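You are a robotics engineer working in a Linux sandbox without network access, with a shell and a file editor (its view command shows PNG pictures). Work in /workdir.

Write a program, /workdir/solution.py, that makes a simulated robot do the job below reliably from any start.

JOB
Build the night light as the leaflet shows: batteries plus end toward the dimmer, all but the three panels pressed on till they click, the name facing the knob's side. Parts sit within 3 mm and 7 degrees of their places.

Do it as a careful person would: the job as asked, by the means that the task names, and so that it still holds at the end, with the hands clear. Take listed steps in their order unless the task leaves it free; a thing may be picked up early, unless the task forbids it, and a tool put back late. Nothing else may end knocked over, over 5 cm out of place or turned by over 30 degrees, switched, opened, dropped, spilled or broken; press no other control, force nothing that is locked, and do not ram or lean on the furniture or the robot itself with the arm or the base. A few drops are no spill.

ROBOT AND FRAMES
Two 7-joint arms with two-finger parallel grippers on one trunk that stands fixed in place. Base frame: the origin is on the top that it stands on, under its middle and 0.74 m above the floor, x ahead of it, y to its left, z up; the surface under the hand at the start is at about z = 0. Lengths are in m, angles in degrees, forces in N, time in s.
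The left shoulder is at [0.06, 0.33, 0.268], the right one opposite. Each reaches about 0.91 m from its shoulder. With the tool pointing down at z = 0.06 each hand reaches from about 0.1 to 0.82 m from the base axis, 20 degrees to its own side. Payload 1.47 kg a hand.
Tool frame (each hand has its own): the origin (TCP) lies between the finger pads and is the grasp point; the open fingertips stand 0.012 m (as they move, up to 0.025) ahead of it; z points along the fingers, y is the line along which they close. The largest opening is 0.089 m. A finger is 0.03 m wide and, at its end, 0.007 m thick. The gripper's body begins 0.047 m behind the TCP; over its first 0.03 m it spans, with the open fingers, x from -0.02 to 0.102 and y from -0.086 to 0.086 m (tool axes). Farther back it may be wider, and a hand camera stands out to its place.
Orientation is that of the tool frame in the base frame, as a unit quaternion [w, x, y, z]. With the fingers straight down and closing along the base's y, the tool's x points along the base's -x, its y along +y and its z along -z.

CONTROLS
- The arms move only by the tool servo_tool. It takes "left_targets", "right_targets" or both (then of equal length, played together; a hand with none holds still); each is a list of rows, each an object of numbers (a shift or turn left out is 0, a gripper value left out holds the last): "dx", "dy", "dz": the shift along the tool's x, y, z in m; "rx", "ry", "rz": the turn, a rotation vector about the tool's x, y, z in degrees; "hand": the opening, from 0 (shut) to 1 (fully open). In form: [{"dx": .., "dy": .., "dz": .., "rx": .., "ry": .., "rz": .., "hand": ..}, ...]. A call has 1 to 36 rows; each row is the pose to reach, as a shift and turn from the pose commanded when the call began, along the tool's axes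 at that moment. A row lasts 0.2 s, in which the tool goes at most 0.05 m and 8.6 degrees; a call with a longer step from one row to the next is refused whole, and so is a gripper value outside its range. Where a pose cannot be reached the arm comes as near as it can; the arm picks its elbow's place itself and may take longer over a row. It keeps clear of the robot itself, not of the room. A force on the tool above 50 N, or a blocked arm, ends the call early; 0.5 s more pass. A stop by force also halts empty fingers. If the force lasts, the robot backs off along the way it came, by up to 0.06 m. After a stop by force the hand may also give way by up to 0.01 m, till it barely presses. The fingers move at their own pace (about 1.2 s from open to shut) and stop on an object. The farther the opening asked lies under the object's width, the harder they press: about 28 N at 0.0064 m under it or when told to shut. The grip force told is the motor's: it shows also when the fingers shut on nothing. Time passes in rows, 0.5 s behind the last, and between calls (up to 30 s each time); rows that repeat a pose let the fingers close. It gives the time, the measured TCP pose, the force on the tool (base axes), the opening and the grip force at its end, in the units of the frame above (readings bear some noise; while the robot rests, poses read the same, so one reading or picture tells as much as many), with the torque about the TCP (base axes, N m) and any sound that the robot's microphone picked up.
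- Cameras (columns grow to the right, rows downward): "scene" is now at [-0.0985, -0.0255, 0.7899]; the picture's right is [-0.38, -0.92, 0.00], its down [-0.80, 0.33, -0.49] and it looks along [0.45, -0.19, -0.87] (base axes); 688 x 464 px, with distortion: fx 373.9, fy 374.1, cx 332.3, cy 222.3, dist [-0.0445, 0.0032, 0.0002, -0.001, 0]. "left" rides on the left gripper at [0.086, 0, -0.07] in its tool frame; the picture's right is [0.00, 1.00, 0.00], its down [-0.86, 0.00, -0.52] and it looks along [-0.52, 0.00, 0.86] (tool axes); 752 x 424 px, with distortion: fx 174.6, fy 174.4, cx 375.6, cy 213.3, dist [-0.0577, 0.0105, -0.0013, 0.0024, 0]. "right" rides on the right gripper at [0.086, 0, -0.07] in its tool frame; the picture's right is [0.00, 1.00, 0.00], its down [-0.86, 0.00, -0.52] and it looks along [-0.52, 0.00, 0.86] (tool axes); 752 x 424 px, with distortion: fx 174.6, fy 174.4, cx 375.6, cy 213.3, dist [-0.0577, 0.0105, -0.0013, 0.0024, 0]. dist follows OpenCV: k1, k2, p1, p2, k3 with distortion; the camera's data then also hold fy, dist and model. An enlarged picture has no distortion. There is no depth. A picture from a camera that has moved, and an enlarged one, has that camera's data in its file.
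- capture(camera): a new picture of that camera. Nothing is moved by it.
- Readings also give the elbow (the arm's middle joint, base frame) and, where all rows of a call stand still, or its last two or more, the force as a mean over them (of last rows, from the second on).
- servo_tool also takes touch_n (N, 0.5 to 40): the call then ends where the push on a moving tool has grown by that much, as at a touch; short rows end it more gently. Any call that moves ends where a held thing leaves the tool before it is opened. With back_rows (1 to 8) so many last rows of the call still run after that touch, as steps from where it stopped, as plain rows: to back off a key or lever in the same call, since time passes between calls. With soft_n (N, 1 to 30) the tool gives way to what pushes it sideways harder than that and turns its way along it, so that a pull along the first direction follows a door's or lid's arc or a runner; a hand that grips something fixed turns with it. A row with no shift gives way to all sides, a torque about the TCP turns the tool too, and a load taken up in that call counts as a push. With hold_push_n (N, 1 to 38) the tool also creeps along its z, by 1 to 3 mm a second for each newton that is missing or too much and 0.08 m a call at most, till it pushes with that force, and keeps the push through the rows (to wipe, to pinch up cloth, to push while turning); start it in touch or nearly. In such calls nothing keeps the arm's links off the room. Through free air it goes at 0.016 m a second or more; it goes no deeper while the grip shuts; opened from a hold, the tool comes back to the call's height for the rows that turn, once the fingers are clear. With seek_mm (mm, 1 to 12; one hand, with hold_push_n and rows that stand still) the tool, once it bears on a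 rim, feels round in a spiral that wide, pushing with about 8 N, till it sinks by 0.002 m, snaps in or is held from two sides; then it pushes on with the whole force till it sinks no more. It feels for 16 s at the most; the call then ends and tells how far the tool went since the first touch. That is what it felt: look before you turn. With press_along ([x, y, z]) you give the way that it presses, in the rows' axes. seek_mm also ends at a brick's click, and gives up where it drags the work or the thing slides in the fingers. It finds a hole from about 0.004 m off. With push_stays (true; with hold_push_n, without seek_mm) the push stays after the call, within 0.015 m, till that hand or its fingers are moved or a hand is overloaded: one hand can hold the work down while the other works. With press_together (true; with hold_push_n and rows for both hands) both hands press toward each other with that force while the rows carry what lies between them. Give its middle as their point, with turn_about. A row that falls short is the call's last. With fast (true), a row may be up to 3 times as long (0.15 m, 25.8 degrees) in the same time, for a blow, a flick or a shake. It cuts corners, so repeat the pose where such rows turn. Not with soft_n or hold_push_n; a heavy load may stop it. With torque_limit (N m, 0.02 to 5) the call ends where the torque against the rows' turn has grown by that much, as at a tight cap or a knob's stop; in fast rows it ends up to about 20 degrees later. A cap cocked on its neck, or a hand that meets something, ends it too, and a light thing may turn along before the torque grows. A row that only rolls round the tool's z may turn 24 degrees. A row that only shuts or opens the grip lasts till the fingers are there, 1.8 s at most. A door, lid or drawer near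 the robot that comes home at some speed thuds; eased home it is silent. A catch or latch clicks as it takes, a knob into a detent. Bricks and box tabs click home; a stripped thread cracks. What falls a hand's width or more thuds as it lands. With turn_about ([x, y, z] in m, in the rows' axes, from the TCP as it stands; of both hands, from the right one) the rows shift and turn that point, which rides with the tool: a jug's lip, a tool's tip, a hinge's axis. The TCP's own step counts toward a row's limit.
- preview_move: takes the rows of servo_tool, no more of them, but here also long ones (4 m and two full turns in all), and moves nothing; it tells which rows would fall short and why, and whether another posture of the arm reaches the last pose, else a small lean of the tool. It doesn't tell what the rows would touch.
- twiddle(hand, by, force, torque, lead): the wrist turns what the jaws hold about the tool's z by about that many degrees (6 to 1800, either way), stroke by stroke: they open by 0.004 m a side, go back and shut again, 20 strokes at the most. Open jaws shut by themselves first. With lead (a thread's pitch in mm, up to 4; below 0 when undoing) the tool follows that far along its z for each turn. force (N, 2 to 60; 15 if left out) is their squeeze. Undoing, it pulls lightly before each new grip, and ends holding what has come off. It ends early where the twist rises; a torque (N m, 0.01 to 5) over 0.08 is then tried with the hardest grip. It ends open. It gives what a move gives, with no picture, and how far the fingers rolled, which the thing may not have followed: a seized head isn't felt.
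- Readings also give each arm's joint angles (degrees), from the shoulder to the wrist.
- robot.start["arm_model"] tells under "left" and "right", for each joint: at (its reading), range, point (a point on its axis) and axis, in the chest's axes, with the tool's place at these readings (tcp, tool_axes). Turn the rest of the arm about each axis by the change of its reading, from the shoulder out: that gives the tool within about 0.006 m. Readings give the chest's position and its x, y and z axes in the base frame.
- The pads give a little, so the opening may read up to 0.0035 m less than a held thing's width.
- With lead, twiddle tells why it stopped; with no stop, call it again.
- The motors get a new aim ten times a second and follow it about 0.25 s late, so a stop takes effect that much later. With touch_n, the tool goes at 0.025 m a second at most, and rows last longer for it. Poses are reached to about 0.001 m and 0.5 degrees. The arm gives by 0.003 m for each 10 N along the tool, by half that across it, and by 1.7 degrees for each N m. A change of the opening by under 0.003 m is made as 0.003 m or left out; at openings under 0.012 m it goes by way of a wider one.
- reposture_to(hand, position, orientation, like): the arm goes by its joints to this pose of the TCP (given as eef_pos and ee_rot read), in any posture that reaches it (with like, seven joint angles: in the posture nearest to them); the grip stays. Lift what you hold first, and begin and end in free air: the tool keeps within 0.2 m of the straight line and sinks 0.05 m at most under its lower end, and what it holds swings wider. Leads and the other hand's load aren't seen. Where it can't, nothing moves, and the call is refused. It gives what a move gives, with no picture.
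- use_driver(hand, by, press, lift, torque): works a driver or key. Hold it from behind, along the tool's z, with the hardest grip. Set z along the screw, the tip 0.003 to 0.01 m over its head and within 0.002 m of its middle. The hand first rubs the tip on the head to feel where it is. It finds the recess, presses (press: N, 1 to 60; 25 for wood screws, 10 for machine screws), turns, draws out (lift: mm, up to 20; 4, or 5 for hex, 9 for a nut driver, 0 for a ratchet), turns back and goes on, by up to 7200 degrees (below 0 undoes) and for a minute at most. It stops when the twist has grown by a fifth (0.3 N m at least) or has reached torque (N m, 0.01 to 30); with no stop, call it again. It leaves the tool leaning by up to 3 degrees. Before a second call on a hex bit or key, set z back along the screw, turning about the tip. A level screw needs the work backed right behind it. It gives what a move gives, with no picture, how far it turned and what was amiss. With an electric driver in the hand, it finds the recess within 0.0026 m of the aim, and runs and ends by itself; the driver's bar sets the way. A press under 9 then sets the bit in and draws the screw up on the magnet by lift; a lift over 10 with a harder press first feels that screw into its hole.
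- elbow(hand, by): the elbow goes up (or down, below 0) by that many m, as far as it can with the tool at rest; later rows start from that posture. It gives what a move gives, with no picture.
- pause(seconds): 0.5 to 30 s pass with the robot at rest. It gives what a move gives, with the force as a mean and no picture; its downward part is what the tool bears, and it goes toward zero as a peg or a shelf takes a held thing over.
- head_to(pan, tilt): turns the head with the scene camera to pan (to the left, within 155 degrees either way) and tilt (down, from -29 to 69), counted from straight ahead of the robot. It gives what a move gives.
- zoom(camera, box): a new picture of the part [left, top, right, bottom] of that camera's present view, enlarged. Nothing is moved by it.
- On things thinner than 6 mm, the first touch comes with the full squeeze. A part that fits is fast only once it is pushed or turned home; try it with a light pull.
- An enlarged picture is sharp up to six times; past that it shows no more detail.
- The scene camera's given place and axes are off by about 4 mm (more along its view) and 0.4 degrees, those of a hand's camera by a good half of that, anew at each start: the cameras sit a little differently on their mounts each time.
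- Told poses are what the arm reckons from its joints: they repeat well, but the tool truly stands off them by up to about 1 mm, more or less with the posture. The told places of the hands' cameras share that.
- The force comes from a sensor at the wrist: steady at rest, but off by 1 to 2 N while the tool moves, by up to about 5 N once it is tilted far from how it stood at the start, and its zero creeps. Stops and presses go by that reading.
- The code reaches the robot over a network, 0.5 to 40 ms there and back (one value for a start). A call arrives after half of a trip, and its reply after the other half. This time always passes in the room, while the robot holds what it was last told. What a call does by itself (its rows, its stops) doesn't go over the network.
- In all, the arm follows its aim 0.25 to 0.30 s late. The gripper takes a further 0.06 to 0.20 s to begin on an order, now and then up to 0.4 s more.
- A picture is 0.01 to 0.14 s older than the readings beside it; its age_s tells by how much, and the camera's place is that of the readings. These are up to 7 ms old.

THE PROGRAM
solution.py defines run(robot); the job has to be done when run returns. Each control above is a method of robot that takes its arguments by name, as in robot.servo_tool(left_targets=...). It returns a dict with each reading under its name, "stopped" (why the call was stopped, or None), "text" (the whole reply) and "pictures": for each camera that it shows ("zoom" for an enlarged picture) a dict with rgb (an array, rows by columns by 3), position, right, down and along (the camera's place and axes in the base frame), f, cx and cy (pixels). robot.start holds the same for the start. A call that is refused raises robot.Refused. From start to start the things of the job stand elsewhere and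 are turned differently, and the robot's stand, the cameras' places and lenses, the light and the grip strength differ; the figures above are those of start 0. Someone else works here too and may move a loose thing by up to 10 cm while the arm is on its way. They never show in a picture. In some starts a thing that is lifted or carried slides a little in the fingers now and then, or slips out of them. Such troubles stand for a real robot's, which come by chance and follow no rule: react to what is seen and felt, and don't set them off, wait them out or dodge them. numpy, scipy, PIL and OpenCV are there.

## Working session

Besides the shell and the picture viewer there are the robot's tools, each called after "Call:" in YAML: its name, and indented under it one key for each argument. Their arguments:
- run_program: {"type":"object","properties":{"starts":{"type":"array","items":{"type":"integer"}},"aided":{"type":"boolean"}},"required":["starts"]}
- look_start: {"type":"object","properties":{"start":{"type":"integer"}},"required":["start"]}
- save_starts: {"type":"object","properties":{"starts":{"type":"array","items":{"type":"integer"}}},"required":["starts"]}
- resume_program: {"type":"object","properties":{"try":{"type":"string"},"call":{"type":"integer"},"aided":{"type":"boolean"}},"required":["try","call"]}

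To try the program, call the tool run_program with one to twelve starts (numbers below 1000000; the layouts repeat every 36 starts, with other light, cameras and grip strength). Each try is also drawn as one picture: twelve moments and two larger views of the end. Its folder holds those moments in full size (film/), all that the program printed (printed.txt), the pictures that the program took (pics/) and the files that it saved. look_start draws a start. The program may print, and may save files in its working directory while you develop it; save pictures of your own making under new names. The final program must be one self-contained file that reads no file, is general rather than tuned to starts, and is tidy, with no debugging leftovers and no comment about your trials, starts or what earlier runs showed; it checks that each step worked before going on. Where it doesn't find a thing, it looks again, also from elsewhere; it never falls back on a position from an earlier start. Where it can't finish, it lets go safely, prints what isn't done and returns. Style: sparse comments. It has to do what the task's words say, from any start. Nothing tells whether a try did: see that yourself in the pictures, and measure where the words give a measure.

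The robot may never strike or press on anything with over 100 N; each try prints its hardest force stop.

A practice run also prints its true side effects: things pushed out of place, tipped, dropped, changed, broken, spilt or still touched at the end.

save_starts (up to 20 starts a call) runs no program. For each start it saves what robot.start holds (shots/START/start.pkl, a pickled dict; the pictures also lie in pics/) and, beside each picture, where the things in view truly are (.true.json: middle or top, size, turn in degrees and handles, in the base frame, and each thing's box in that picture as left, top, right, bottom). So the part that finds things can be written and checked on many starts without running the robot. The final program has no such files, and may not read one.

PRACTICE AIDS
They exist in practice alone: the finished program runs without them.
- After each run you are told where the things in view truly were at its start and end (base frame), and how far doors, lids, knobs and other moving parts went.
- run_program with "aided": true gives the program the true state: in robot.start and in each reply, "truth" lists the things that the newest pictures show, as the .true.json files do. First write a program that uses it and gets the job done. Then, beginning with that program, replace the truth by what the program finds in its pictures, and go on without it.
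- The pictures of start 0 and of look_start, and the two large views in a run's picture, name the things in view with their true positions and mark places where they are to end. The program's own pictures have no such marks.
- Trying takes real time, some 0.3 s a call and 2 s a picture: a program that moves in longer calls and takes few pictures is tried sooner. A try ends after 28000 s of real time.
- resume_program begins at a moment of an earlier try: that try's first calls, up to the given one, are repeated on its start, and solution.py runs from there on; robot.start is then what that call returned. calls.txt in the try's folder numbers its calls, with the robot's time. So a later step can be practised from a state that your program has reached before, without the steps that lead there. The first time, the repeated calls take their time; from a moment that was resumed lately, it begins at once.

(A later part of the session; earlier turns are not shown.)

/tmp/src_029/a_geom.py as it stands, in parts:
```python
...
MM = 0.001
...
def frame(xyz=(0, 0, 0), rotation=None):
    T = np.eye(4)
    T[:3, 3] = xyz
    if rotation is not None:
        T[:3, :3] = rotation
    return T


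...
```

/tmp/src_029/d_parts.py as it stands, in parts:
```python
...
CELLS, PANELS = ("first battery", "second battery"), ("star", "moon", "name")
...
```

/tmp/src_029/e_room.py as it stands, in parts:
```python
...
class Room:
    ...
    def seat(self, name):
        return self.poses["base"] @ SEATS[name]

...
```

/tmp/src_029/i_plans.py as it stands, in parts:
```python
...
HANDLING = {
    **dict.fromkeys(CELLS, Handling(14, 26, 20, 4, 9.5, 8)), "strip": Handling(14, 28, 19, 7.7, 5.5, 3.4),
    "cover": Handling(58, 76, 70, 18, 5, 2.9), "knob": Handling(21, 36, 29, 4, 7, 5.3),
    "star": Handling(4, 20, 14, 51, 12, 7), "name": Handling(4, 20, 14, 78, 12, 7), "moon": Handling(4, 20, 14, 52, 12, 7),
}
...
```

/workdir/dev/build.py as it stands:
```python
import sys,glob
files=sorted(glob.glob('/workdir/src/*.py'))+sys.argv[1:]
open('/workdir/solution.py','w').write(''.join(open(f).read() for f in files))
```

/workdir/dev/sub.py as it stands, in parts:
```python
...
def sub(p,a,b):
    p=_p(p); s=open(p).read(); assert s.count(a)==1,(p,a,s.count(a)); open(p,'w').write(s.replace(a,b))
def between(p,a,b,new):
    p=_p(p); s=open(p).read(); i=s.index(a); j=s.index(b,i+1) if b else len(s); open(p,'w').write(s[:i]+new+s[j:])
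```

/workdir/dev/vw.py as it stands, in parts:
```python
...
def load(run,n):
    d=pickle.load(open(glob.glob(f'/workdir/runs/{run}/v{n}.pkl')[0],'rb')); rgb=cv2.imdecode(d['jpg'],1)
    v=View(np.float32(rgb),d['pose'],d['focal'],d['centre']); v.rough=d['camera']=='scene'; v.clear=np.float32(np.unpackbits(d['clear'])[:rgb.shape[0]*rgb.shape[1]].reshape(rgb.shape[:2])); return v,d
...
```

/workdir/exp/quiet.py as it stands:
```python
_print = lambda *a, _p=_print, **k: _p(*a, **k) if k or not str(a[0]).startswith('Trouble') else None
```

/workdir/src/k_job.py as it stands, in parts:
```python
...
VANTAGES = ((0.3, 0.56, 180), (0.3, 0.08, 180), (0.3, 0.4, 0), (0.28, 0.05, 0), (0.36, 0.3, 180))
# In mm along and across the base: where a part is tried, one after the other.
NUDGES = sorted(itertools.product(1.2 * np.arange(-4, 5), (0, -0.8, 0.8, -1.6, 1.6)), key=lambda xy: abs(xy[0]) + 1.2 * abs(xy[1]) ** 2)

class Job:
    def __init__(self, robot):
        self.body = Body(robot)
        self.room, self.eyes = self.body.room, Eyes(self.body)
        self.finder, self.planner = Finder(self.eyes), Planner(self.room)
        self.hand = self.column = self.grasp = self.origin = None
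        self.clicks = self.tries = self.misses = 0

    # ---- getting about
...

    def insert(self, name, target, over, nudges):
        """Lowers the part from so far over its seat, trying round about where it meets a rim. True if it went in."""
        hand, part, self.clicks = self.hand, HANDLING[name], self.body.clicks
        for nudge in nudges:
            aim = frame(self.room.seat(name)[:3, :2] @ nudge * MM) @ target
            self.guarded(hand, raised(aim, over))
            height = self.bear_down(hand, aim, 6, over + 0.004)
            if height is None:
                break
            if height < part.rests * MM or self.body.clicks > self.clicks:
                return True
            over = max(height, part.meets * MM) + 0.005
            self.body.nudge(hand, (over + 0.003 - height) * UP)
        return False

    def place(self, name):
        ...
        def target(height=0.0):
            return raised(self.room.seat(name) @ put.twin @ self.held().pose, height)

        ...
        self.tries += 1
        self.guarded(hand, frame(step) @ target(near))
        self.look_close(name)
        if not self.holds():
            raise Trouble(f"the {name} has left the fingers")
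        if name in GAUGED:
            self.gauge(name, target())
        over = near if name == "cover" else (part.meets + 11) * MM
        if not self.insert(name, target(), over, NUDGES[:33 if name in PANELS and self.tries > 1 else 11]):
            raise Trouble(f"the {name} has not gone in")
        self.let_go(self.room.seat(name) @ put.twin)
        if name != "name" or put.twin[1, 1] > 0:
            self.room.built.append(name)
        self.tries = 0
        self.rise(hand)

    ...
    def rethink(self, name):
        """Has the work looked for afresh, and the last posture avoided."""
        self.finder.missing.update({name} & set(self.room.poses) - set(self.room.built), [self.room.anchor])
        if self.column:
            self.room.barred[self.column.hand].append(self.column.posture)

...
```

```bash
cd /workdir && grep -v "  down \|rests at\|recognise" runs/030_start3/log.txt | awk '/plan name/{f=1} f' | head -40 | cut -c1-170; grep -v "  down \|rests at\|recognise" runs/030_start6/log.txt | awk '/plan name/{f=1} f' | cut -c1-170
```

```text
[480/58] plan name right 19.1 [  0.     0.   102.65] 0
[486/59]   spot name [ 559.2 -264.     5. ] -43.8 err [-0.6 -0.5  0. ] -0.8 tilt 0
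[490/60]    measure name 0.98 228 [ 0.08 -0.26 -0.79 -0.24  0.03  0.13]
[490/60]    measure name 0.98 227 [ 0.    0.02 -0.78 -0.24  0.03  0.  ]
[490/60]   near name [ 559.1 -264.2    5. ] -43.7 err [-0.5 -0.8  0. ] -0.7 tilt 0
[494/60]    grip 0.0038
[498/61]    load name 0.92/78 [ 0.    0.18  0.   -0.12  0.   -0.37]
[498/61]   load name [ 560.7 -263.2  130.4] -43.1 err [-0.   0.5  0.4] 0.9 tilt 0
[499/61] HEARD thud
[499/61] STOPPED reposture_to stopped (right hand): the held thing left the tool; the commanded pose is n {'right': array([ 0.5 , -0.19,  0.26])}
[499/61] PRINT Trouble: stopped (right hand): the held thing left the tool; the commanded pose is now the measured one.
[512/64]   made name [ 510.7 -230.2   23.3] -88.7 err [ 1.3 -0.4 -0.8] 0.3 tilt 100
[512/64] plan name left -12.0 [-0.   20.16 53.2 ] 55
[526/66]    measure name 0.97 242 [-0.75  0.95 -0.18 -0.08 -0.26 -0.08]
[526/66]   near name [ 510.7 -229.7   24.4] -88.9 err [ 0.5 -0.4  0.5] 0.1 tilt 100
[530/66]    grip 0.072
[534/67]    load name 0.81/76 [ 0.02  0.23  0.29 -0.61  0.02  0.22]
[534/67]   load name [ 511.5 -229.7  162. ] -89.2 err [ 0.3 -0.6  0.1] -0.2 tilt 100
[540/68]   spot cover [295.2 -62.3   8. ] 165.7 err [ 0.2 -1.7  0. ] -0.3 tilt 0
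[540/68]    measure cover 1.0 211 [-0.03 -0.04 -0.64 -0.27 -0.11  0.05]
[543/69]    load name 0.53/25 [-0.   -0.7   0.07  1.18 -0.   -0.09]
[543/69]   load name [294.4 -75.2  68. ] 164.5 err [-0.8  1.8  1. ] -0.5 tilt 2
[543/69]    measure cover 0.99 165 [-0.42 -0.17 -0.53 -0.05 -0.13  0.01]
[543/69]   close cover [295.7 -62.2   8. ] 165.7 err [-0.2 -1.9  0. ] -0.3 tilt 0
[634/69] PRINT Trouble: the name has not gone in.
[638/70]    load name 0.73/45 [-0.    0.05  0.01 -0.02 -0.   -0.53]
[638/70]   load name [290.5 -73.9 136.2] 166.0 err [-0.5  1.5  0.2] -0.0 tilt 1
[641/71]   spot cover [295.4 -62.1   8. ] 165.7 err [ 0.1 -2.   0. ] -0.3 tilt 0
[641/71]    measure cover 1.0 211 [-0.03 -0.04 -0.64 -0.29 -0.1   0.05]
[644/72]    load name 0.77/37 [ 0.   -0.13  0.09  0.06  0.01  0.31]
[644/72]   load name [293.  -75.7  67.9] 165.3 err [-0.9  2.3 -0.1] -0.7 tilt 1
[644/72]    measure cover 1.0 166 [-0.66  0.15 -0.28 -0.06 -0.05  0.08]
[644/72]   close cover [296.  -62.3   8. ] 165.8 err [-0.6 -1.9  0. ] -0.2 tilt 0
[891/72] PRINT Trouble: the name has not gone in.
[905/79]   stock cover [303.7 -70.    8. ] 165.7 err [-9.   3.9  0. ] -0.3 tilt 0
[906/80]    load name 0.40/38 [-0.01  0.06 -0.08 -0.25 -0.    0.16]
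[906/80]   load name [ 62.  -93.3 531.4] -179.7 err [-0.5  1.5  1.3] 0.3 tilt 55
[906/80] set down name 0 [ 0.27 -0.27  0.  ]
[908/80] HEARD thud, thud
[908/80] STOPPED reposture_to stopped (left hand): the held thing left the tool; the commanded pose is no {'left': array([ 0.09, -0.04,  0.59])}
[441/58] plan name right 16.2 [  0.     0.   102.65] 0
[447/59]   spot name [ 424.2 -525.4    5. ] -80.7 err [-0.4  1.3  0. ] -0.7 tilt 0
[451/60]    measure name 1.0 231 [ 0.44 -0.58 -1.09  0.18  0.14  0.33]
[451/60]    measure name 1.0 230 [ 0.02 -0.02 -1.06  0.18  0.13 -0.  ]
[451/60]   near name [ 423.7 -525.9    5. ] -80.4 err [0.  0.7 0. ] -0.4 tilt 0
[455/60]    grip 0.0041
[457/60] STOPPED servo_tool stopped in row 4 (right hand): the held thing left the tool; the commanded  {'right': array([ 0.42, -0.53,  0.23])}
[457/60] PRINT Trouble: stopped in row 4 (right hand): the held thing left the tool; the commanded pose is now the measured one.
[472/63]   made name [ 429.1 -556.    34.2] -81.3 err [-0.3  1.3  1.2] -1.3 tilt 69
[472/63] plan name left 13.0 [  6.38  -0.   101.81] 15
[484/65]    measure name 0.99 198 [-1.23 -1.89 -0.73 -0.27  0.56  0.34]
[484/65]   near name [ 427.2 -556.6   32.8] -80.3 err [ 0.2 -0.3  0.3] -0.3 tilt 69
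[488/65]    grip 0.0041
[492/66]    load name 0.98/59 [ 0.   -0.14  0.01 -0.02  0.   -0.18]
[492/66]   load name [ 427.5 -556.   161.8] -80.4 err [-0.3 -0.1  0.4] 0.6 tilt 69
[497/67]   spot cover [ 392.3 -120.8    8. ] -81.7 err [-0.3 -0.7  0. ] 0.3 tilt 0
[497/67]    measure cover 0.88 212 [ 0.    0.02 -0.41  0.   -0.15  0.01]
[500/68]    load name 0.98/57 [-0.    0.11  0.    0.03 -0.    0.07]
[500/68]   load name [ 405.  -119.    68.2] -82.0 err [ 2.9 -0.5  1.2] 0.0 tilt 3
[500/68]    measure cover 1.0 123 [ 0.64 -0.06 -0.4  -0.   -0.12 -0.01]
[500/68]   close cover [ 392.3 -121.4    8. ] -81.7 err [ 0.3 -0.7  0. ] 0.3 tilt 0
[596/68] PRINT Trouble: the name has not gone in.
[600/69]    load name 0.97/65 [-0.    0.02  0.    0.04 -0.   -0.07]
[600/69]   load name [ 405.3 -121.6  135.7] -81.4 err [ 1.4 -0.   9.7] 0.6 tilt 1
[601/70]   spot cover [ 392.4 -120.4    8. ] -81.7 err [-0.7 -0.5  0. ] 0.3 tilt 0
[601/70]    measure cover 0.91 214 [ 0.    0.04 -0.42  0.05 -0.21  0.01]
[604/71]    load name 0.98/59 [-0.    0.06  0.   -0.24  0.    0.02]
[604/71]   load name [ 405.4 -118.6   68. ] -81.9 err [ 1.8 -0.7  9. ] 0.1 tilt 1
[604/71]    measure cover 1.0 122 [ 0.59 -0.1  -0.49  0.01 -0.11 -0.04]
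[604/71]   close cover [ 392.5 -121.     8. ] -81.8 err [-0.1 -0.5  0. ] 0.2 tilt 0
[687/72]   spot cover [ 392.7 -121.     8. ] -82.0 err [-0.1 -0.3  0. ] 0.0 tilt 0
[688/73]    confirm star 1.0 82 0.4 0.1
[689/74]    confirm moon 0.91 74 0.9 1.3
[690/75]    confirm name 0.91 85 1.4 0.6
[693/75] PRINT The night light is built.
```

```bash
cd /workdir && cat dev/env.py dev/vw.py | head -70; cat src/b_solids.py
```

```text
import sys,glob,pickle,time,json; sys.path.insert(0,'/workdir/dev')
for _f in sorted(glob.glob('/workdir/src/*.py')): exec(compile(open(_f).read(),_f,'exec'))
from lay import truth
from mont import mont
np.set_printoptions(precision=2,suppress=True,linewidth=170)
NAMES={'night light base':'base','wooden cover':'cover','white light strip':'strip','dimmer knob':'knob','pink star panel':'star','yellow moon panel':'moon','blue name panel':'name','panel stand':'stand','battery board':'board','leaflet':'leaflet'}
def true_poses(T):
    P={}; cells=list(CELLS)
    for t in T:
        n=cells.pop(0) if t['name']=='battery' else NAMES.get(t['name'])
        if n: P[n]=flat(*t['centre'][:2],0.006 if n in CELLS else 0.005 if n in PANELS else 0,t['yaw'])
    return P
def start_of(s): return pickle.load(open(f'/workdir/shots/{s}/start.pkl','rb'))
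def room_of(s):
    st=start_of(s); R=Room({h:Arm(st['arm_model'][h],np.array(st['chest position'])) for h in HANDS}); R.poses=true_poses(truth(s)); R.poses['table']=pickle.load(open('/workdir/dev/tables.pkl','rb'))[s]
    for h in HANDS: R.posture[h]=np.radians(st[h+'_joint angles']); R.opening[h]=.089
    return R
from env import *
def load(run,n):
    d=pickle.load(open(glob.glob(f'/workdir/runs/{run}/v{n}.pkl')[0],'rb')); rgb=cv2.imdecode(d['jpg'],1)
    v=View(np.float32(rgb),d['pose'],d['focal'],d['centre']); v.rough=d['camera']=='scene'; v.clear=np.float32(np.unpackbits(d['clear'])[:rgb.shape[0]*rgb.shape[1]].reshape(rgb.shape[:2])); return v,d
class FB: pass
def finder_of(d):
    R=Room({}); R.poses=dict(d['poses']); R.load=dict(d['load']); R.built=list(d['built']); R.done=list(d.get('done',[])); R.opening=d['opening']
    e=FB(); e.room=R; e.body=FB(); e.body.tool=d['tool']; return Finder(e)
def log(*a,level=1): print(*a)
def report(*a): pass
import env; env.log=log; env.report=report
def draw(v,d,wires=True):
    im=np.ascontiguousarray(np.uint8(v.rgb*(.6+.4*v.clear[...,None]))[:,:,::-1])
    if wires:
        G=dict(d['poses']); G.update({l[0]:d['tool'][h]@l[1] for h,l in d['load'].items() if l})
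        for n,P in G.items():
            o=outline_in(v,SOLIDS[n],P,[(SOLIDS[m],Q) for m,Q in G.items() if m!=n]) if n not in ('leaflet','table') else None
            if o:
                for p in v.pixels(apply(P,o['point'])): cv2.circle(im,tuple(np.int32(p*8)),10,(0,255,0),-1,cv2.LINE_AA,3)
    return im
if __name__=='__main__':
    run,cols,sc=sys.argv[1],int(sys.argv[2]),float(sys.argv[3]); ims=[]
    for n in sys.argv[4:]:
        im=draw(*load(run,n.rstrip('r')),not n.endswith('r')); cv2.putText(im,n,(5,22),0,.8,(0,0,255),2); ims.append(im)
    mont(ims,'/workdir/pics/m.png',cols,sc)


# ---------------------------------------------------------------- shapes

COLOURS = {
    "table": (185, 185, 185), "black": (55, 55, 55), "brass": (190, 145, 45),
    "steel": (170, 170, 170), "metal": (190, 190, 190), "print": (205, 205, 205), "wood": (178, 142, 96),
    "hole": (60, 48, 34), "white": (220, 220, 220), "led": (220, 180, 65),
    "cell": (45, 80, 168), "pink": (190, 110, 135), "yellow": (178, 157, 50),
    "sky": (100, 152, 200), "skip": (0, 0, 0),
}
# Hue in degrees, how far it may stray, and the least saturation.
HUES = {"wood": (30, 11, 0.3), "led": (45, 11, 0.33), "yellow": (52, 8, 0.45), "pink": (342, 18, 0.25),
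        "sky": (204, 9, 0.3), "cell": (221, 10, 0.5)}
KINDS = list(COLOURS)
KIND = {name: i for i, name in enumerate(KINDS)}
DARK_KINDS = ("black", "hole")


def contrast_table():
    """The RGB weights that best tell each kind from each other kind; zero where none do."""
    table = np.zeros((len(KINDS), len(KINDS), 3))
    for a, b in itertools.permutations(KINDS, 2):
        step = np.subtract(COLOURS[a], COLOURS[b], dtype=float)
        dark = (a in DARK_KINDS) + (b in DARK_KINDS)
        if dark == 0:
            step -= 0.9 * step.mean()
        if dark < 2 and "skip" not in (a, b) and np.linalg.norm(step) > 30:
            table[KIND[a], KIND[b]] = unit(step)
    table[KIND["metal"], [KIND["table"], KIND["metal"]]] = unit(np.ones(3))
    return table


CONTRAST = contrast_table()


class Solid:
    """A convex prism, given in mm by its anticlockwise outline and its two heights."""

    def __init__(self, kind, outline, z0, z1, place=np.eye(4), pitch=2.5, edges=True):
        self.kind = KIND[kind]
        outline = np.asarray(outline, float) * MM
        count = len(outline)
        low = apply(place, np.c_[outline, np.full(count, z0 * MM)])
        high = apply(place, np.c_[outline, np.full(count, z1 * MM)])
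        up = place[:3, 2]
        sides = unit(np.cross(np.roll(low, -1, 0) - low, up))
        self.corners = np.vstack([low, high])
        self.normals = np.vstack([sides, -up, up])
        self.offsets = np.r_[np.sum(sides * low, 1), -up @ low[0], up @ high[0]]
        samples = [np.zeros((0, 12))]
        for i in range(count if edges else 0):
            j = (i + 1) % count
            for a, b, n1, n2 in ((low[i], low[j], sides[i], -up), (high[i], high[j], sides[i], up),
                                 (low[i], high[i], sides[i], sides[i - 1])):
                length = np.linalg.norm(b - a)
                if length > 0.6 * MM:
                    n = max(1, int(length / (pitch * MM) + 0.37))
                    points = a + np.outer((np.arange(n) + 0.5) / n, b - a)
                    samples.append(np.c_[points, np.tile(np.r_[unit(b - a), n1, n2], (n, 1))])
        self.samples = np.vstack(samples)

    def depth(self, eye, rays):
        slope = rays @ self.normals.T
        t = (self.offsets - self.normals @ eye) / np.where(np.abs(slope) < 1e-12, 1e-12, slope)
        enter = np.where(slope < 0, t, -np.inf).max(1)
        leave = np.where(slope < 0, np.inf, t).min(1)
        return np.where((enter < leave) & (enter > 0), enter, np.inf)

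    def moved(self, pose, edges=True):
        solid, spin = copy.copy(self), pose[:3, :3].T
        solid.corners, solid.normals = apply(pose, self.corners), self.normals @ spin
        solid.offsets = self.offsets + solid.normals @ pose[:3, 3]
        samples = self.samples[:None if edges else 0]
        solid.samples = (samples.reshape(-1, 4, 3) @ spin).reshape(-1, 12) + np.r_[pose[:3, 3], np.zeros(9)]
        return solid


def rectangle(x0, x1, y0, y1):
    return [(x0, y0), (x1, y0), (x1, y1), (x0, y1)]


def circle(x, y, radius, count=24, start=0.0, sweep=360.0):
    angles = np.radians(start + np.linspace(0, sweep, count, endpoint=sweep < 360))
    return np.c_[x + radius * np.cos(angles), y + radius * np.sin(angles)]


def block(kind, x, y, length, width, z0, z1, **options):
    outline = rectangle(x - length / 2, x + length / 2, y - width / 2, y + width / 2)
    return Solid(kind, outline, z0, z1, **options)


def post(kind, x, y, radius, z0, z1, count=24, **options):
    return Solid(kind, circle(x, y, radius, count), z0, z1, **options)


def first_hit(eye, rays, groups):
    """Kind and depth of what each ray meets first; groups hold (solids, pose)."""
    depth = np.full(len(rays), np.inf)
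    kind = np.full(len(rays), KIND["table"])
    for solids, pose in groups:
        local_eye, local_rays = apply(inv(pose), eye), rays @ pose[:3, :3]
        for solid in solids:
            d = solid.depth(local_eye, local_rays)
            nearer = d < depth
            depth[nearer], kind[nearer] = d[nearer], solid.kind
    return kind, depth


# ---------------------------------------------------------------- fitting shapes to pictures

class View:
    """An undistorted picture with its camera's pose (x right, y down, z ahead)."""

    def __init__(self, rgb, pose, focal, centre):
        self.rgb, self.pose, self.focal, self.centre = rgb, pose, focal, np.asarray(centre, float)
        self.smooth = cv2.GaussianBlur(rgb, (0, 0), 0.7)
        self.clear, self.rough = np.ones(rgb.shape[:2], np.float32), False

    @property
    def eye(self):
        return self.pose[:3, 3]

    def pixels(self, points):
        local = (np.asarray(points) - self.eye) @ self.pose[:3, :3]
        return self.centre + self.focal * local[..., :2] / np.maximum(local[..., 2:], 1e-4)

    def rays(self, pixels):
        xy = (np.asarray(pixels, float) - self.centre) / self.focal
        return unit(np.concatenate([xy, np.ones_like(xy[..., :1])], -1) @ self.pose[:3, :3].T)

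    def sample(self, pixels, image):
        u, v = np.atleast_2d(*np.moveaxis(np.clip(pixels, -9, 9999).astype(np.float32), -1, 0))
        return cv2.remap(image, u, v, cv2.INTER_LINEAR).reshape(pixels.shape[:-1] + image.shape[2:])

    def shows(self, pixels):
        return self.sample(pixels, self.clear) > 0.99

    def hide_balls(self, balls):
        height, width = self.clear.shape
        rays = self.rays(np.moveaxis(np.mgrid[2:width:4, 2:height:4], 0, -1))
        to = balls[:, :3] - self.eye
        tangent = np.sqrt(np.maximum(dots(to, to) - balls[:, 3] ** 2, 1e-6))
        free = np.all(rays @ to.T < tangent, -1).T.astype(np.float32)
        self.clear *= cv2.resize(free, (width, height), interpolation=cv2.INTER_NEAREST)

    def hide_solids(self, solids, pose):
        for solid in solids:
            pixels = np.clip(self.pixels(apply(pose, solid.corners)), -2e4, 2e4)
            cv2.fillConvexPoly(self.clear, cv2.convexHull(pixels.round().astype(np.int32)), 0)

    def colours_at(self, points):
        pixels = self.pixels(points)
        return self.sample(pixels, self.smooth)[self.shows(pixels)]

    def likeness(self):
        """How much each pixel looks like each coloured kind, taking the brighter dull pixels for grey."""
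        usable = self.smooth[::4, ::4][self.clear[::4, ::4] > 0]
        dull = usable[(usable.min(1) > 0.73 * usable.max(1)) & (usable.min(1) > 80)]
        grey = np.median(dull[dull.sum(1) >= np.median(dull.sum(1))], 0) if len(dull) > 200 else 170.0
        hue, colour, light = cv2.split(cv2.cvtColor(np.float32(self.smooth / grey), cv2.COLOR_RGB2HSV))
        maps = {"black": ramp(light, 0.6, 0.4) * ramp(colour, 0.55, 0.35), "jet": ramp(light, 0.38, 0.28) * ramp(colour, 0.55, 0.35)}
        for kind, (middle, half, least) in HUES.items():
            maps[kind] = ramp(np.abs(wrap(hue - middle)), half + 5, half) * ramp(colour, least - 0.1, least)
            maps[kind] *= ramp(light, 0.12, 0.22)
        maps["metal"] = self.pale_bars(np.float32((colour < 0.22) & (light > 0.5)))
        return maps

    def pale_bars(self, pale):
        """Where pale pixels are not the table: they have sharp edges, or are narrow."""
        light = np.log(self.smooth.sum(2) + 60)
        fine = np.abs(cv2.GaussianBlur(light, (0, 0), 0.8) - cv2.GaussianBlur(light, (0, 0), 2))
        edges = ramp(fine - 2.5 * np.median(fine), 0.002, 0.01) * cv2.erode(pale, np.ones((9, 9)))
        wide = cv2.morphologyEx(pale, cv2.MORPH_OPEN, cv2.getStructuringElement(cv2.MORPH_ELLIPSE, (41, 41)))
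        return pale * np.maximum(ramp(cv2.GaussianBlur(edges, (0, 0), 5), 0.05, 0.3), 1 - wide)


def outline_in(view, solids, pose, others=()):
    """The points of the solids' outlines that this view should show as edges."""
    samples = np.vstack([s.samples for s in solids])
    own = np.repeat([s.kind for s in solids], [len(s.samples) for s in solids])
    sight, points = samples[:, :3] - apply(inv(pose), view.eye), apply(pose, samples[:, :3])
    faces = np.sum([dots(sight, samples[:, 6:9]) < 0, dots(sight, samples[:, 9:]) < 0], 0)
    # Bare metal shows its creases too, but not the edges that lie in its shadow.
    keep = np.where(own == KIND["metal"], (faces > 0) & (points[:, 2] > 2.5 * MM), faces == 1)
    keep &= view.shows(view.pixels(points))
    if not keep.any():
        return None
    samples, own, sight, points = samples[keep], own[keep], sight[keep], points[keep]
    out = unit(np.cross(samples[:, 3:6], sight))
    out *= np.sign(np.sum(out * (samples[:, 6:9] + samples[:, 9:]), 1))[:, None]
    out = out @ pose[:3, :3].T
    offsets = np.array([-0.25, 0.25, -0.6, 1.2])[:, None, None] * MM
    rays = unit(points + offsets * out - view.eye).reshape(-1, 3)
    kind, depth = (a.reshape(4, -1) for a in first_hit(view.eye, rays, [(solids, pose), *others]))
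    weights = CONTRAST[own, kind[1]]
    keep = (kind[0] == own) & (kind[2] == own) & (kind[1] == kind[3]) & weights.any(1)
    keep &= depth[1] > np.linalg.norm(sight, axis=1) - 1.5 * MM
    either = (own == KIND["metal"]) & np.isin(kind[1], (KIND["table"], KIND["metal"]))
    return dict(point=samples[keep, :3], tangent=samples[keep, 3:6], out=out[keep],
                weights=weights[keep], either=either[keep]) if keep.any() else None


def find_edges(view, outline, pose, reach):
    """Adds to an outline the planes through the eye in which its edges were found."""
    points = apply(pose, outline["point"])
    tangent = outline["tangent"] @ pose[:3, :3].T
    at = view.pixels(points)
    along = unit(view.pixels(points + MM * tangent) - at)
    across = along[:, ::-1] * (1, -1)
    scale = np.sum((view.pixels(points + MM * outline["out"]) - at) * across, 1) / MM
    across, scale = across * np.sign(scale)[:, None], np.abs(scale)
    span = np.maximum(reach * scale, 2.0)
    stride = max(0.5, np.median(span) / 24)
    half = max(2, int(round(min(0.5 * MM * np.median(scale), 2.0) / stride)))
    count = int(min(span.max(), 2 * np.median(span)) / stride) + half + 1
    steps = np.arange(-count, count + 1) * stride
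    line = at[:, None] + steps[:, None] * across[:, None]
    side = np.clip(0.5 * MM * scale, 0.5, 2.5)[:, None, None] * along[:, None]
    profile = sum(view.sample(line + k * side, view.smooth) for k in (-1, 0, 1)) / 3
    signal = np.einsum("nkc,nc->nk", profile, outline["weights"])
    kernel = np.r_[np.ones(half), 0, -np.ones(half)][None] / half
    response = cv2.filter2D(signal, -1, kernel, borderType=cv2.BORDER_REPLICATE)
    response = np.where(outline["either"][:, None], np.abs(response), response)
    peak = (response >= np.roll(response, 1, 1)) & (response > np.roll(response, -1, 1))
    peak &= (np.abs(steps) <= span[:, None]) & (cv2.erode(np.uint8(view.shows(line)), np.ones((1, 2 * half + 1))) > 0)
    peak[:, :half] = peak[:, -half:] = False
    merit = np.minimum(response, 40) + 0.15 * response
    merit = np.where(peak, merit * (1 - 0.5 * (steps / span[:, None]) ** 2), -1)
    rows, best = np.arange(len(at)), np.clip(merit.argmax(1), 1, len(steps) - 2)
    before, top, after = (response[rows, best + k] for k in (-1, 0, 1))
    shift = 0.5 * (before - after) / np.minimum(before - 2 * top + after, -1e-6)
    found = at + (steps[best] + np.clip(shift, -1, 1) * stride)[:, None] * across
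    plane = unit(np.cross(view.rays(found), view.rays(found + along))) @ view.pose[:3, :3]
    seen = (merit[rows, best] > 0) & (top > 5 + 5 * outline["either"])
    return dict(outline, plane=plane, seen=seen, grain=np.maximum(0.12 * MM, 0.35 / scale))


def edge_errors(edges, pose_in_camera):
    """Misses of the edges in m, and how they change with the thing's pose."""
    local = edges["plane"] @ pose_in_camera[:3, :3]
    return dots(edges["plane"], apply(pose_in_camera, edges["point"])), np.c_[local, np.cross(edges["point"], local)]


def robust_weights(edges, error, width):
    width = np.maximum(width, 4 * edges["grain"])
    return edges["seen"] * np.clip(1 - (error / width) ** 2, 0, 1) ** 2 / (3 * edges["grain"]) ** 2


def spread(mm, degrees):
    return np.r_[np.multiply(mm, MM), np.radians(degrees)]


class Fit(namedtuple("Fit", "pose count total")):
    """A pose, with how many of the edge points that should show were found in their places."""

    @property
    def score(self):
        return self.count / max(self.total, 1)


def fit_pose(views, solids, guess, freedom, reaches=(5, 3, 1.5, 0.8), others=()):
    """Moves the solids from guess, as far as freedom lets them, onto the views' edges."""
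    pose, stiffness = guess, np.diag(1 / freedom ** 2)
    for reach in np.multiply(reaches, MM):
        found = []
        for view in views:
            outline = outline_in(view, solids, pose, others)
            if outline:
                found.append((view, find_edges(view, outline, pose, reach)))
        if not found:
            return Fit(pose, 0, 0)
        for width in reach * np.array([1.5, 1.0, 0.7, 0.5, 0.5]):
            H, g = stiffness.copy(), stiffness @ untwist(inv(guess) @ pose)
            for view, edges in found:
                error, J = edge_errors(edges, inv(view.pose) @ pose)
                weighted = J.T * robust_weights(edges, error, width)
                H, g = H + weighted @ J, g + weighted @ error
            pose = pose @ twist(-np.linalg.solve(H, g))
    good = np.concatenate([edges["seen"] & (np.abs(edge_errors(edges, inv(view.pose) @ pose)[0])
                                            < np.maximum(0.45 * MM, 2.5 * edges["grain"])) for view, edges in found])
    return Fit(pose, int(good.sum()), len(good))
```

```bash
cd /workdir/dev && export OMP_NUM_THREADS=1 && python3 vw.py 030_start3 2 1.0 68 69 71 72
```

```text
(no output)
```

View /workdir/pics/m.png

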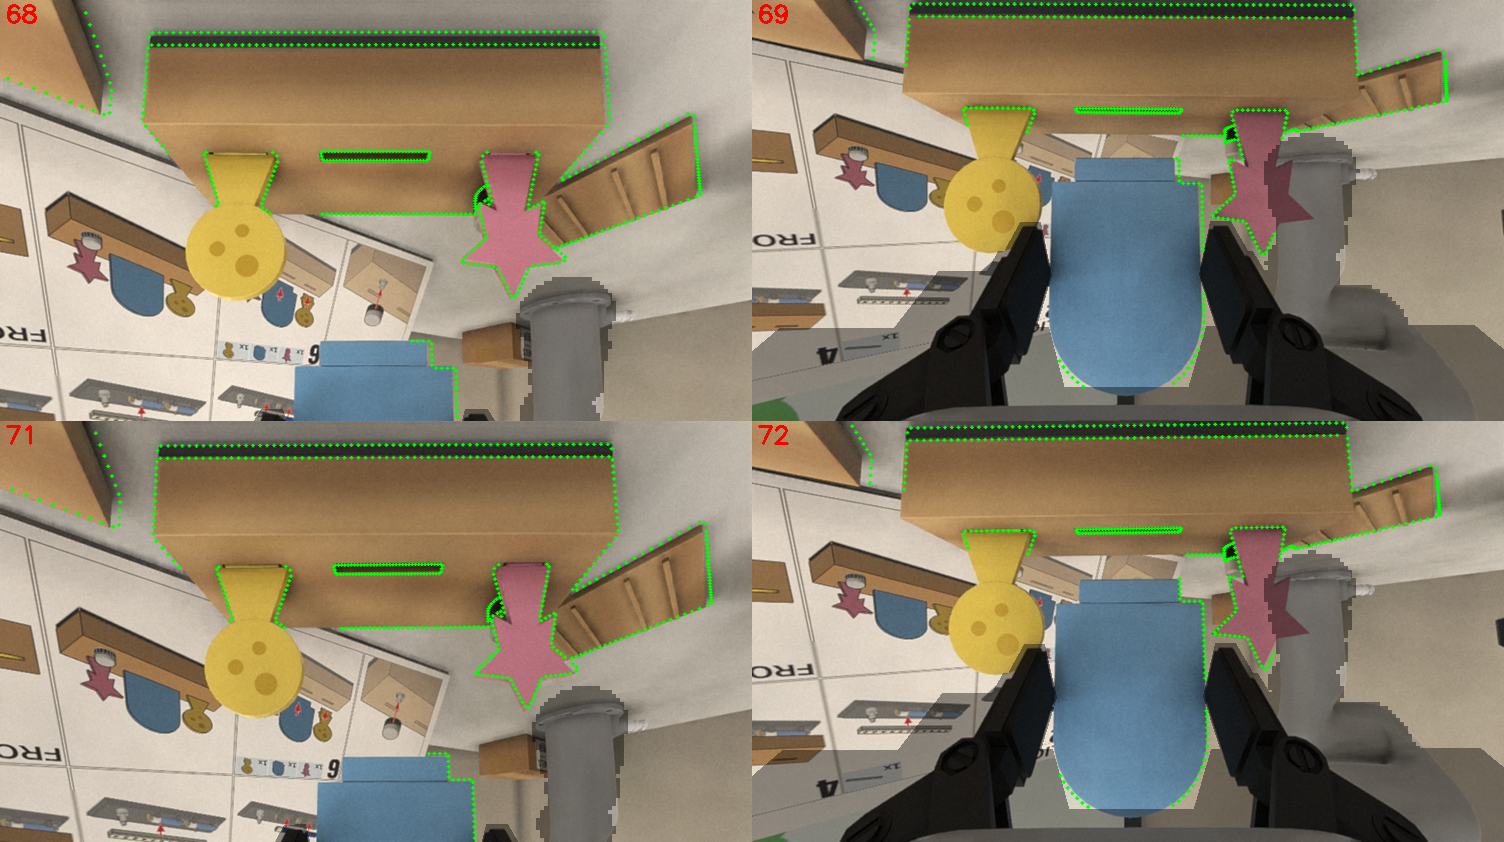

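```bash
cd /workdir && cat > /tmp/e7.py <<'EOF'
from sub import *
between('k_job', '# In mm along and across the base: where', 'class Job:', '''

def nudges(crosswise):
    """In mm along and across the base: where a part is tried in turn, spread out along the base or else across it."""
    spots = itertools.product(1.2 * np.arange(-4, 5), 0.8 * np.arange(-6, 7))
    return sorted(spots, key=lambda xy: 2.5 * abs(xy[0]) + abs(xy[1]) if crosswise else abs(xy[0]) + 1.2 * xy[1] ** 2)


''')
sub('k_job', '''    def insert(self, name, target, over, nudges):
        """Lowers the part from so far over its seat, trying round about where it meets a rim. True if it went in."""
        hand, part, self.clicks = self.hand, HANDLING[name], self.body.clicks
        for nudge in nudges:
            aim = frame(self.room.seat(name)[:3, :2] @ nudge * MM) @ target
''', '''    def insert(self, name, target, over):
        """Lowers the part from so far over its seat, trying round about where it meets a rim. True if it went in."""
        hand, part, seat, self.clicks = self.hand, HANDLING[name], self.room.seat(name), self.body.clicks
        # A hand that slants across the base sees badly how far off things are in that direction.
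        crosswise = abs(target[:3, 2] @ seat[:3, 1]) > 0.45
        for nudge in nudges(crosswise)[:35 if name in PANELS and (crosswise or self.tries > 1) else 11]:
            aim = frame(seat[:3, :2] @ nudge * MM) @ target
''')
sub('k_job', "self.insert(name, target(), over, NUDGES[:33 if name in PANELS and self.tries > 1 else 11])", "self.insert(name, target(), over)")
sub('k_job', '''        """Has the work looked for afresh, and the last posture avoided."""
        self.finder.missing.update({name} & set(self.room.poses) - set(self.room.built), [self.room.anchor])
''', '''        """Has the last posture avoided and, with empty hands, the work looked for afresh."""
        if not any(self.room.load.values()):
            self.finder.missing.update({name} & set(self.room.poses) - set(self.room.built), [self.room.anchor])
''')
EOF
cd dev && PYTHONPATH=. python3 /tmp/e7.py && cd .. && sed -n 1,18p src/k_job.py && cat src/e_room.py
```

```text
# ---------------------------------------------------------------- the job

GIVE = 0.5 * MM
# Where a hand may look from: x, y toward its own side, and the way that its camera faces.
VANTAGES = ((0.3, 0.56, 180), (0.3, 0.08, 180), (0.3, 0.4, 0), (0.28, 0.05, 0), (0.36, 0.3, 180))


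def nudges(crosswise):
    """In mm along and across the base: where a part is tried in turn, spread out along the base or else across it."""
    spots = itertools.product(1.2 * np.arange(-4, 5), 0.8 * np.arange(-6, 7))
    return sorted(spots, key=lambda xy: 2.5 * abs(xy[0]) + abs(xy[1]) if crosswise else abs(xy[0]) + 1.2 * xy[1] ** 2)


class Job:
    def __init__(self, robot):
        self.body = Body(robot)


# ---------------------------------------------------------------- planning free ways

LEAST_ROOM, ENOUGH_ROOM, TRAVEL_HEIGHT = 0.004, 0.02, 0.13
# The robot itself refuses to come closer than this to its other arm and to the same arm.
ARMS_APART, LINKS_APART = 0.018, 0.01
Column = namedtuple("Column", "merit hand posture opening balls")


def other(hand):
    return HANDS[1 - HANDS.index(hand)]


def balls_round(name):
    """Balls that cover a part, in its own frame."""
    pose, half = BULK[name][0]
    cell = max(2 * half.min(), 0.012)
    counts = np.ceil(2 * half / cell - 0.1).astype(int)
    grid = itertools.product(*[((np.arange(n) + 0.5) / n * 2 - 1) * h for n, h in zip(counts, half)])
    centres = apply(pose, list(grid))
    return np.c_[centres, np.full(len(centres), 0.85 * np.linalg.norm(half / counts))]


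def ball_gaps(centres, radii, other_centres, other_radii):
    """For each posture, the least gap between two sets of balls."""
    squares = dots(centres, centres)[..., None] + dots(other_centres, other_centres)[..., None, :]
    squares = squares - 2 * centres @ np.swapaxes(other_centres, -1, -2)
    return (np.sqrt(np.maximum(squares, 0)) - radii[:, None] - other_radii).min((1, 2))


def box_gaps(centres, radii, boxes):
    gaps = np.full(len(centres), 1.0)
    for pose, half in boxes:
        out = np.abs(apply(inv(pose), centres)) - half
        distance = np.linalg.norm(np.maximum(out, 0), axis=-1) + np.minimum(out.max(-1), 0)
        gaps = np.minimum(gaps, (distance - radii).min(1))
    return gaps


def folded(heading, lean):
    return np.radians((heading, lean, 0, 45 - lean / 2, 0, 135 - lean / 2, 0))


def awkwardness(q):
    degrees = np.degrees(np.abs(q))
    return (degrees[:, 2] + 2 * degrees[:, 4] + 12 * np.maximum(degrees[:, 6] - 156, 0)
            + 12 * np.maximum(degrees[:, 3] - 170, 0) + 6 * np.maximum(-np.degrees(q[:, 1]) - 60, 0) + 100 * (q[:, 5] < 0.1)) / 100


class Room:
    """What stands where, as far as it is known, and how clear of it an arm can move."""

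    def __init__(self, arms):
        self.arms = arms
        self.poses, self.posture, self.opening = {}, {}, {}
        self.built, self.done = ["base"], []
        self.load = dict.fromkeys(HANDS)
        self.barred = {hand: [] for hand in HANDS}
        self.random = np.random.default_rng(0)

    @property
    def anchor(self):
        """The part by which the night light is seen."""
        return "cover" if "cover" in self.built else "base"

    def seat(self, name):
        return self.poses["base"] @ SEATS[name]

    def is_seated(self, name, pose):
        """Whether a part in that pose is about where it, or its like, belongs."""
        return any(gap_between(pose, self.seat(like))[0] < 0.012 for like in ORDER if SOLIDS[like] is SOLIDS[name])

    def lies_over(self, pose, name):
        return name in self.poses and np.all(np.abs(apply(inv(self.poses[name]), pose[:3, 3])[:2]) < BULK[name][0][1][:2])

    def riders(self, name):
        """What moves along with a thing: the rest of the night light, or a holder and all in it."""
        if name == self.anchor:
            return [rider for rider in self.built if rider != name]
        holder = name in self.poses and holder_of(name, self.poses[name])
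        return [rider for rider, pose in self.poses.items() if holder and rider != name and holder in (rider, holder_of(rider, pose))]

    def note(self, name, pose):
        if name == self.anchor:
            self.poses.update({rider: pose @ inv(SEATS[name]) @ SEATS[rider] for rider in self.riders(name)})
        elif self.riders(name) and holder_of(name, pose) and gap_between(pose, self.poses[name])[1] < 30:
            move = pose @ inv(self.poses[name])
            self.poses.update({rider: move @ self.poses[rider] for rider in self.riders(name)})
        self.poses[name] = pose

    @contextlib.contextmanager
    def without(self, name):
        known = self.poses
        self.poses = {rest: pose for rest, pose in known.items() if rest != name}
        try:
            yield
        finally:
            self.poses = known

    def boxes(self, ignore=()):
        return [(pose @ place, half) for name, pose in self.poses.items() for place, half in BULK[name][2 * (name in ignore):]]

    def travel_height(self, point):
        """How high a hand and its load have to be to get away from over point."""
        tops = [corners_of(name, pose)[:, 2].max() + 0.02 for name, pose in self.poses.items()
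                if name in ORDER and np.linalg.norm((middle_of(name, pose) - point)[:2]) < 0.12]
        return max([TRAVEL_HEIGHT, *tops])

    def climb(self, name, pose):
        """How far a part has to be raised from there to travel."""
        with self.without(name):
            return max(self.travel_height(middle_of(name, pose)) - corners_of(name, pose)[:, 2].min(), 0.04)

    def hand_bulk(self, opening, load):
        balls = [hand_balls(opening), finger_balls(opening)]
        if load:
            part = balls_round(load[0])
            balls.append(np.c_[apply(load[1], part[:, :3]), part[:, 3]])
        return np.vstack(balls)

    def bulk(self, hand, q, opening, load):
        """The centres for each posture, the radii and the link of all balls of an arm; 8 is the fingers and load."""
        arm, balls = self.arms[hand], self.hand_bulk(opening, load)
        tool = arm.tool_at(q)
        carried = balls[:, :3] @ np.swapaxes(tool[:, :3, :3], 1, 2) + tool[:, None, :3, 3]
        link = np.where(np.arange(len(balls)) < len(hand_balls(opening)), 7, 8)
        return (np.concatenate([arm.balls(q), carried], 1), np.r_[arm.ball_radius, balls[:, 3]],
                np.r_[arm.ball_link, link])

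    def swept(self, hand, q, opening, load):
        centres, radii, _ = self.bulk(hand, q, opening, load)
        return np.c_[np.vstack(centres), np.tile(radii, len(centres))]

    def standing(self, hand, load=True):
        return self.swept(hand, self.posture[hand], self.opening[hand], load and self.load[hand])

    def clearance(self, hand, q, opening, load=None, touching=None, alone=False, floor=0.0):
        """The least gap for each posture. With touching, the fingers may meet the table and those things."""
        centres, radii, link = self.bulk(hand, q, opening, load)
        robot = np.vstack([MAST_BALLS, self.standing(other(hand))[:3 if alone else None] + (0, 0, 0, ARMS_APART)])
        body, tips = (link > 1) & (link < 8), link == 8
        gaps = [ball_gaps(centres[:, link > 0], radii[link > 0], robot[:, :3], robot[:, 3]),
                box_gaps(centres[:, body], radii[body], self.boxes()),
                box_gaps(centres[:, tips], radii[tips], self.boxes(touching or ())) + (0.0055 if touching else 0),
                (centres[..., 2] - radii)[:, body if touching else link > 1].min(1) - floor]
        for far, near in ((link >= 5, link <= 2), (link >= 7, link <= 4), (link == 4, link <= 1)):
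            gaps.append(ball_gaps(centres[:, far], radii[far], centres[:, near], radii[near]) - LINKS_APART)
        return np.min(gaps, 0)

    def apart(self, hand, a, b):
        """The farthest that any part of the arm lies from its like in another posture."""
        centres = self.bulk(hand, np.array([a, b]), self.opening[hand], None)[0]
        return np.linalg.norm(centres[0] - centres[1], axis=1).max()

    def is_barred(self, hand, q):
        return any(np.abs(q - barred).max() < 0.2 for barred in self.barred[hand])

    def easy_postures(self, hand, tool):
        q = self.arms[hand].postures(tool)
        cost = awkwardness(q)
        order = np.argsort(cost)
        order = order[cost[order] < 2.2]
        return q[np.r_[order[:2], order[2::3]][:9]]

    def posture_near(self, hand, tool, q):
        found = self.arms[hand].postures(tool, q[6] + np.radians(np.r_[-12:-2, -2:2:0.2, 2:13]))
        steps = found - q
        # With the upper arm upright, its first and third joints may make up for each other.
        steps[:, 2] += steps[:, 0]
        steps[:, 0] *= min(0.25 + 2 * abs(q[1]), 1)
        costs = np.abs(steps) @ (0.5, 1, 0.3, 1, 1, 1, 2)
        return found[costs.argmin()] if len(found) and np.abs(steps[costs.argmin()]).max() < 1.0 else None

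    def rest_postures(self, hand):
        """Postures with the hand high over its own shoulder."""
        inward = -90 * np.sign(self.arms[hand].shoulder[1]) * self.arms[hand].sense
        return np.array([folded(inward + swing, lean) for swing in (0, 35, -35, 70, -70)
                         for lean in (-20, -44, -8, 10) if swing <= 0 or lean <= -20])

    def rest_for(self, hand, balls):
        """The rest posture that leaves those balls the most room, and that room."""
        q = self.rest_postures(hand)
        centres, radii, _ = self.bulk(hand, q, self.opening[hand], self.load[hand])
        gaps = np.minimum(ball_gaps(centres, radii, balls[:, :3], balls[:, 3] + ARMS_APART),
                          self.clearance(hand, q, self.opening[hand], self.load[hand], alone=True))
        gaps -= [0.02 * self.is_barred(hand, posture) for posture in q]
        best = np.argmax(np.minimum(gaps, 0.04) - 0.002 * np.abs(q - self.posture[hand]) @ JOINT_REACH)
        return q[best], gaps[best]

    def column(self, hand, tool, height, opening, load=None, touching=None):
        """The best way to come straight down to tool from that much higher, or None."""
        q = self.easy_postures(hand, tool)
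        if not len(q):
            return None
        gaps = self.clearance(hand, q, opening, None, touching, alone=True)
        merits = np.minimum(gaps, ENOUGH_ROOM) - 0.004 * awkwardness(q) - 0.0005 * np.abs(q - self.posture[hand]) @ JOINT_REACH
        for i in np.argsort(-merits)[:3]:
            line = [q[i]]
            for share in (0.5, 1.0) if height else ():
                line.append(None if line[-1] is None else self.posture_near(hand, raised(tool, share * height), line[-1]))
            if gaps[i] < LEAST_ROOM or line[-1] is None or self.is_barred(hand, line[-1]):
                continue
            line = np.array(line)
            balls = self.swept(hand, line, opening, load)
            gap = min(self.rest_for(other(hand), balls)[1], *self.clearance(hand, line[-1], opening, load, alone=True),
                      *self.clearance(hand, line, opening, None, touching, alone=True))
            if gap >= LEAST_ROOM:
                return Column(merits[i] - max(min(gaps[i], ENOUGH_ROOM) - gap, 0), hand, line[-1], opening, balls)
        return None

    def straight(self, hand, *tools):
        """The least gap on straight lines from where the tool is through tools."""
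        line, here = [self.posture[hand]], self.arms[hand].tool_at(self.posture[hand])[0]
        for start, end in zip((here, *tools), tools):
            for share in (1 / 3, 2 / 3, 1):
                line.append(self.posture_near(hand, start @ twist(share * untwist(inv(start) @ end)), line[-1]))
                if line[-1] is None:
                    return -1.0
        return self.clearance(hand, np.array(line[1:]), self.opening[hand], self.load[hand]).min()

    def gap_at(self, hand, tool):
        """The least gap, but for the load, with the tool at a pose nearby."""
        q = self.posture_near(hand, tool, self.posture[hand])
        return -1.0 if q is None else self.clearance(hand, q[None], self.opening[hand], touching=self.built)[0]

    def gaps_aloft(self, hand, q):
        return self.clearance(hand, q, self.opening[hand], self.load[hand], floor=TRAVEL_HEIGHT - 0.045)

    def way(self, hand, goal):
        """Postures to pass on the way to goal, or None."""
        start, gaps = self.posture[hand], functools.partial(self.gaps_aloft, hand)
        ends = gaps(np.array([start, goal]))
        for margin in (0.03, 0.015, 0.005) if ends[1] > 0 else ():
            def free(a, b):
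                q = np.linspace(a, b, int(np.abs(b - a) @ JOINT_REACH / 0.025) + 2)
                slack = [gap - 0.002 + 0.12 * np.abs(q - end) @ JOINT_REACH for end, gap in zip((start, goal), ends)]
                return np.all(gaps(q) >= np.minimum(margin, np.minimum(*slack)))

            if free(start, goal):
                return [goal]
            for extra in (0, 40, 70):
                found = self.search(self.waypoints(hand, start, goal, extra, margin), free)
                if found:
                    return found
        return None

    def waypoints(self, hand, start, goal, extra, margin):
        """Start and goal, raised and folded postures over them, and so many random ones."""
        nodes = [start, goal]
        for q in (start, goal):
            tool = self.arms[hand].tool_at(q)[0]
            lifted = [self.posture_near(hand, raised(tool, height), q) for height in (0.05, 0.12, 0.22)]
            heading = np.clip(np.degrees(q[0] + q[2]), -165, 165)
            nodes += [posture for posture in lifted if posture is not None] + [folded(heading, -20), folded(heading, 0)]
        q = self.random.uniform(np.minimum(start, goal) - 0.5, np.maximum(start, goal) + 0.5, (160, 7))
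        q[:, 1], q[:, 3] = self.random.uniform((-0.9, 0.8), (0.8, 2.8), (160, 2)).T
        q[:, 2], q[:, 4], q[:, 5], q[:, 6] = 0, 0, np.pi - q[:, 1] - q[:, 3], np.clip(q[:, 6], -2.8, 2.8)
        q[::2] = start + self.random.uniform(0, 1, (80, 1)) * (goal - start) + self.random.normal(0, 0.35, (80, 7))
        low, high = self.arms[hand].range.T
        q = np.vstack([self.rest_postures(hand)[:1], q[np.all((q > low + 0.1) & (q < high - 0.1), 1)]])
        return np.vstack([nodes, q[self.gaps_aloft(hand, q) > margin + 0.005][:extra + 1]])

    @staticmethod
    def search(nodes, free):
        """The shortest free way from the first node to the second; its legs are checked as they are needed."""
        lengths, checked = np.abs(nodes[:, None] - nodes) @ JOINT_REACH + 0.1, set()
        for _ in range(120):
            before = shortest_path(lengths, indices=0, return_predecessors=True)[1]
            if before[1] < 0:
                break
            route = [1]
            while route[0]:
                route.insert(0, before[route[0]])
            for a, b in zip(route, route[1:]):
                if (a, b) not in checked and not free(nodes[a], nodes[b]):
                    lengths[a, b] = lengths[b, a] = 0
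                    break
                checked.add((a, b))
            else:
                return list(nodes[route[1:]])
        return None
```

```bash
cd /workdir && export OMP_NUM_THREADS=1 && python3 dev/build.py exp/dbg.py exp/quiet.py && cd dev && timeout 300 python3 mock.py 0 3 2>&1 | tail -4 | cut -c1-200
```

```text
 0 fi:l18 se:l18 st:l20 co:r12 kn:l14 st:r16 mo:r20 na:r18 | 8 gap 10 calls 228 9s
 3 fi:r3/t12 se:r19 st:r4/t15 co:l19 kn:r14 st:r19 mo:r19 na:r19 | 8 gap 8 calls 227 13s
```

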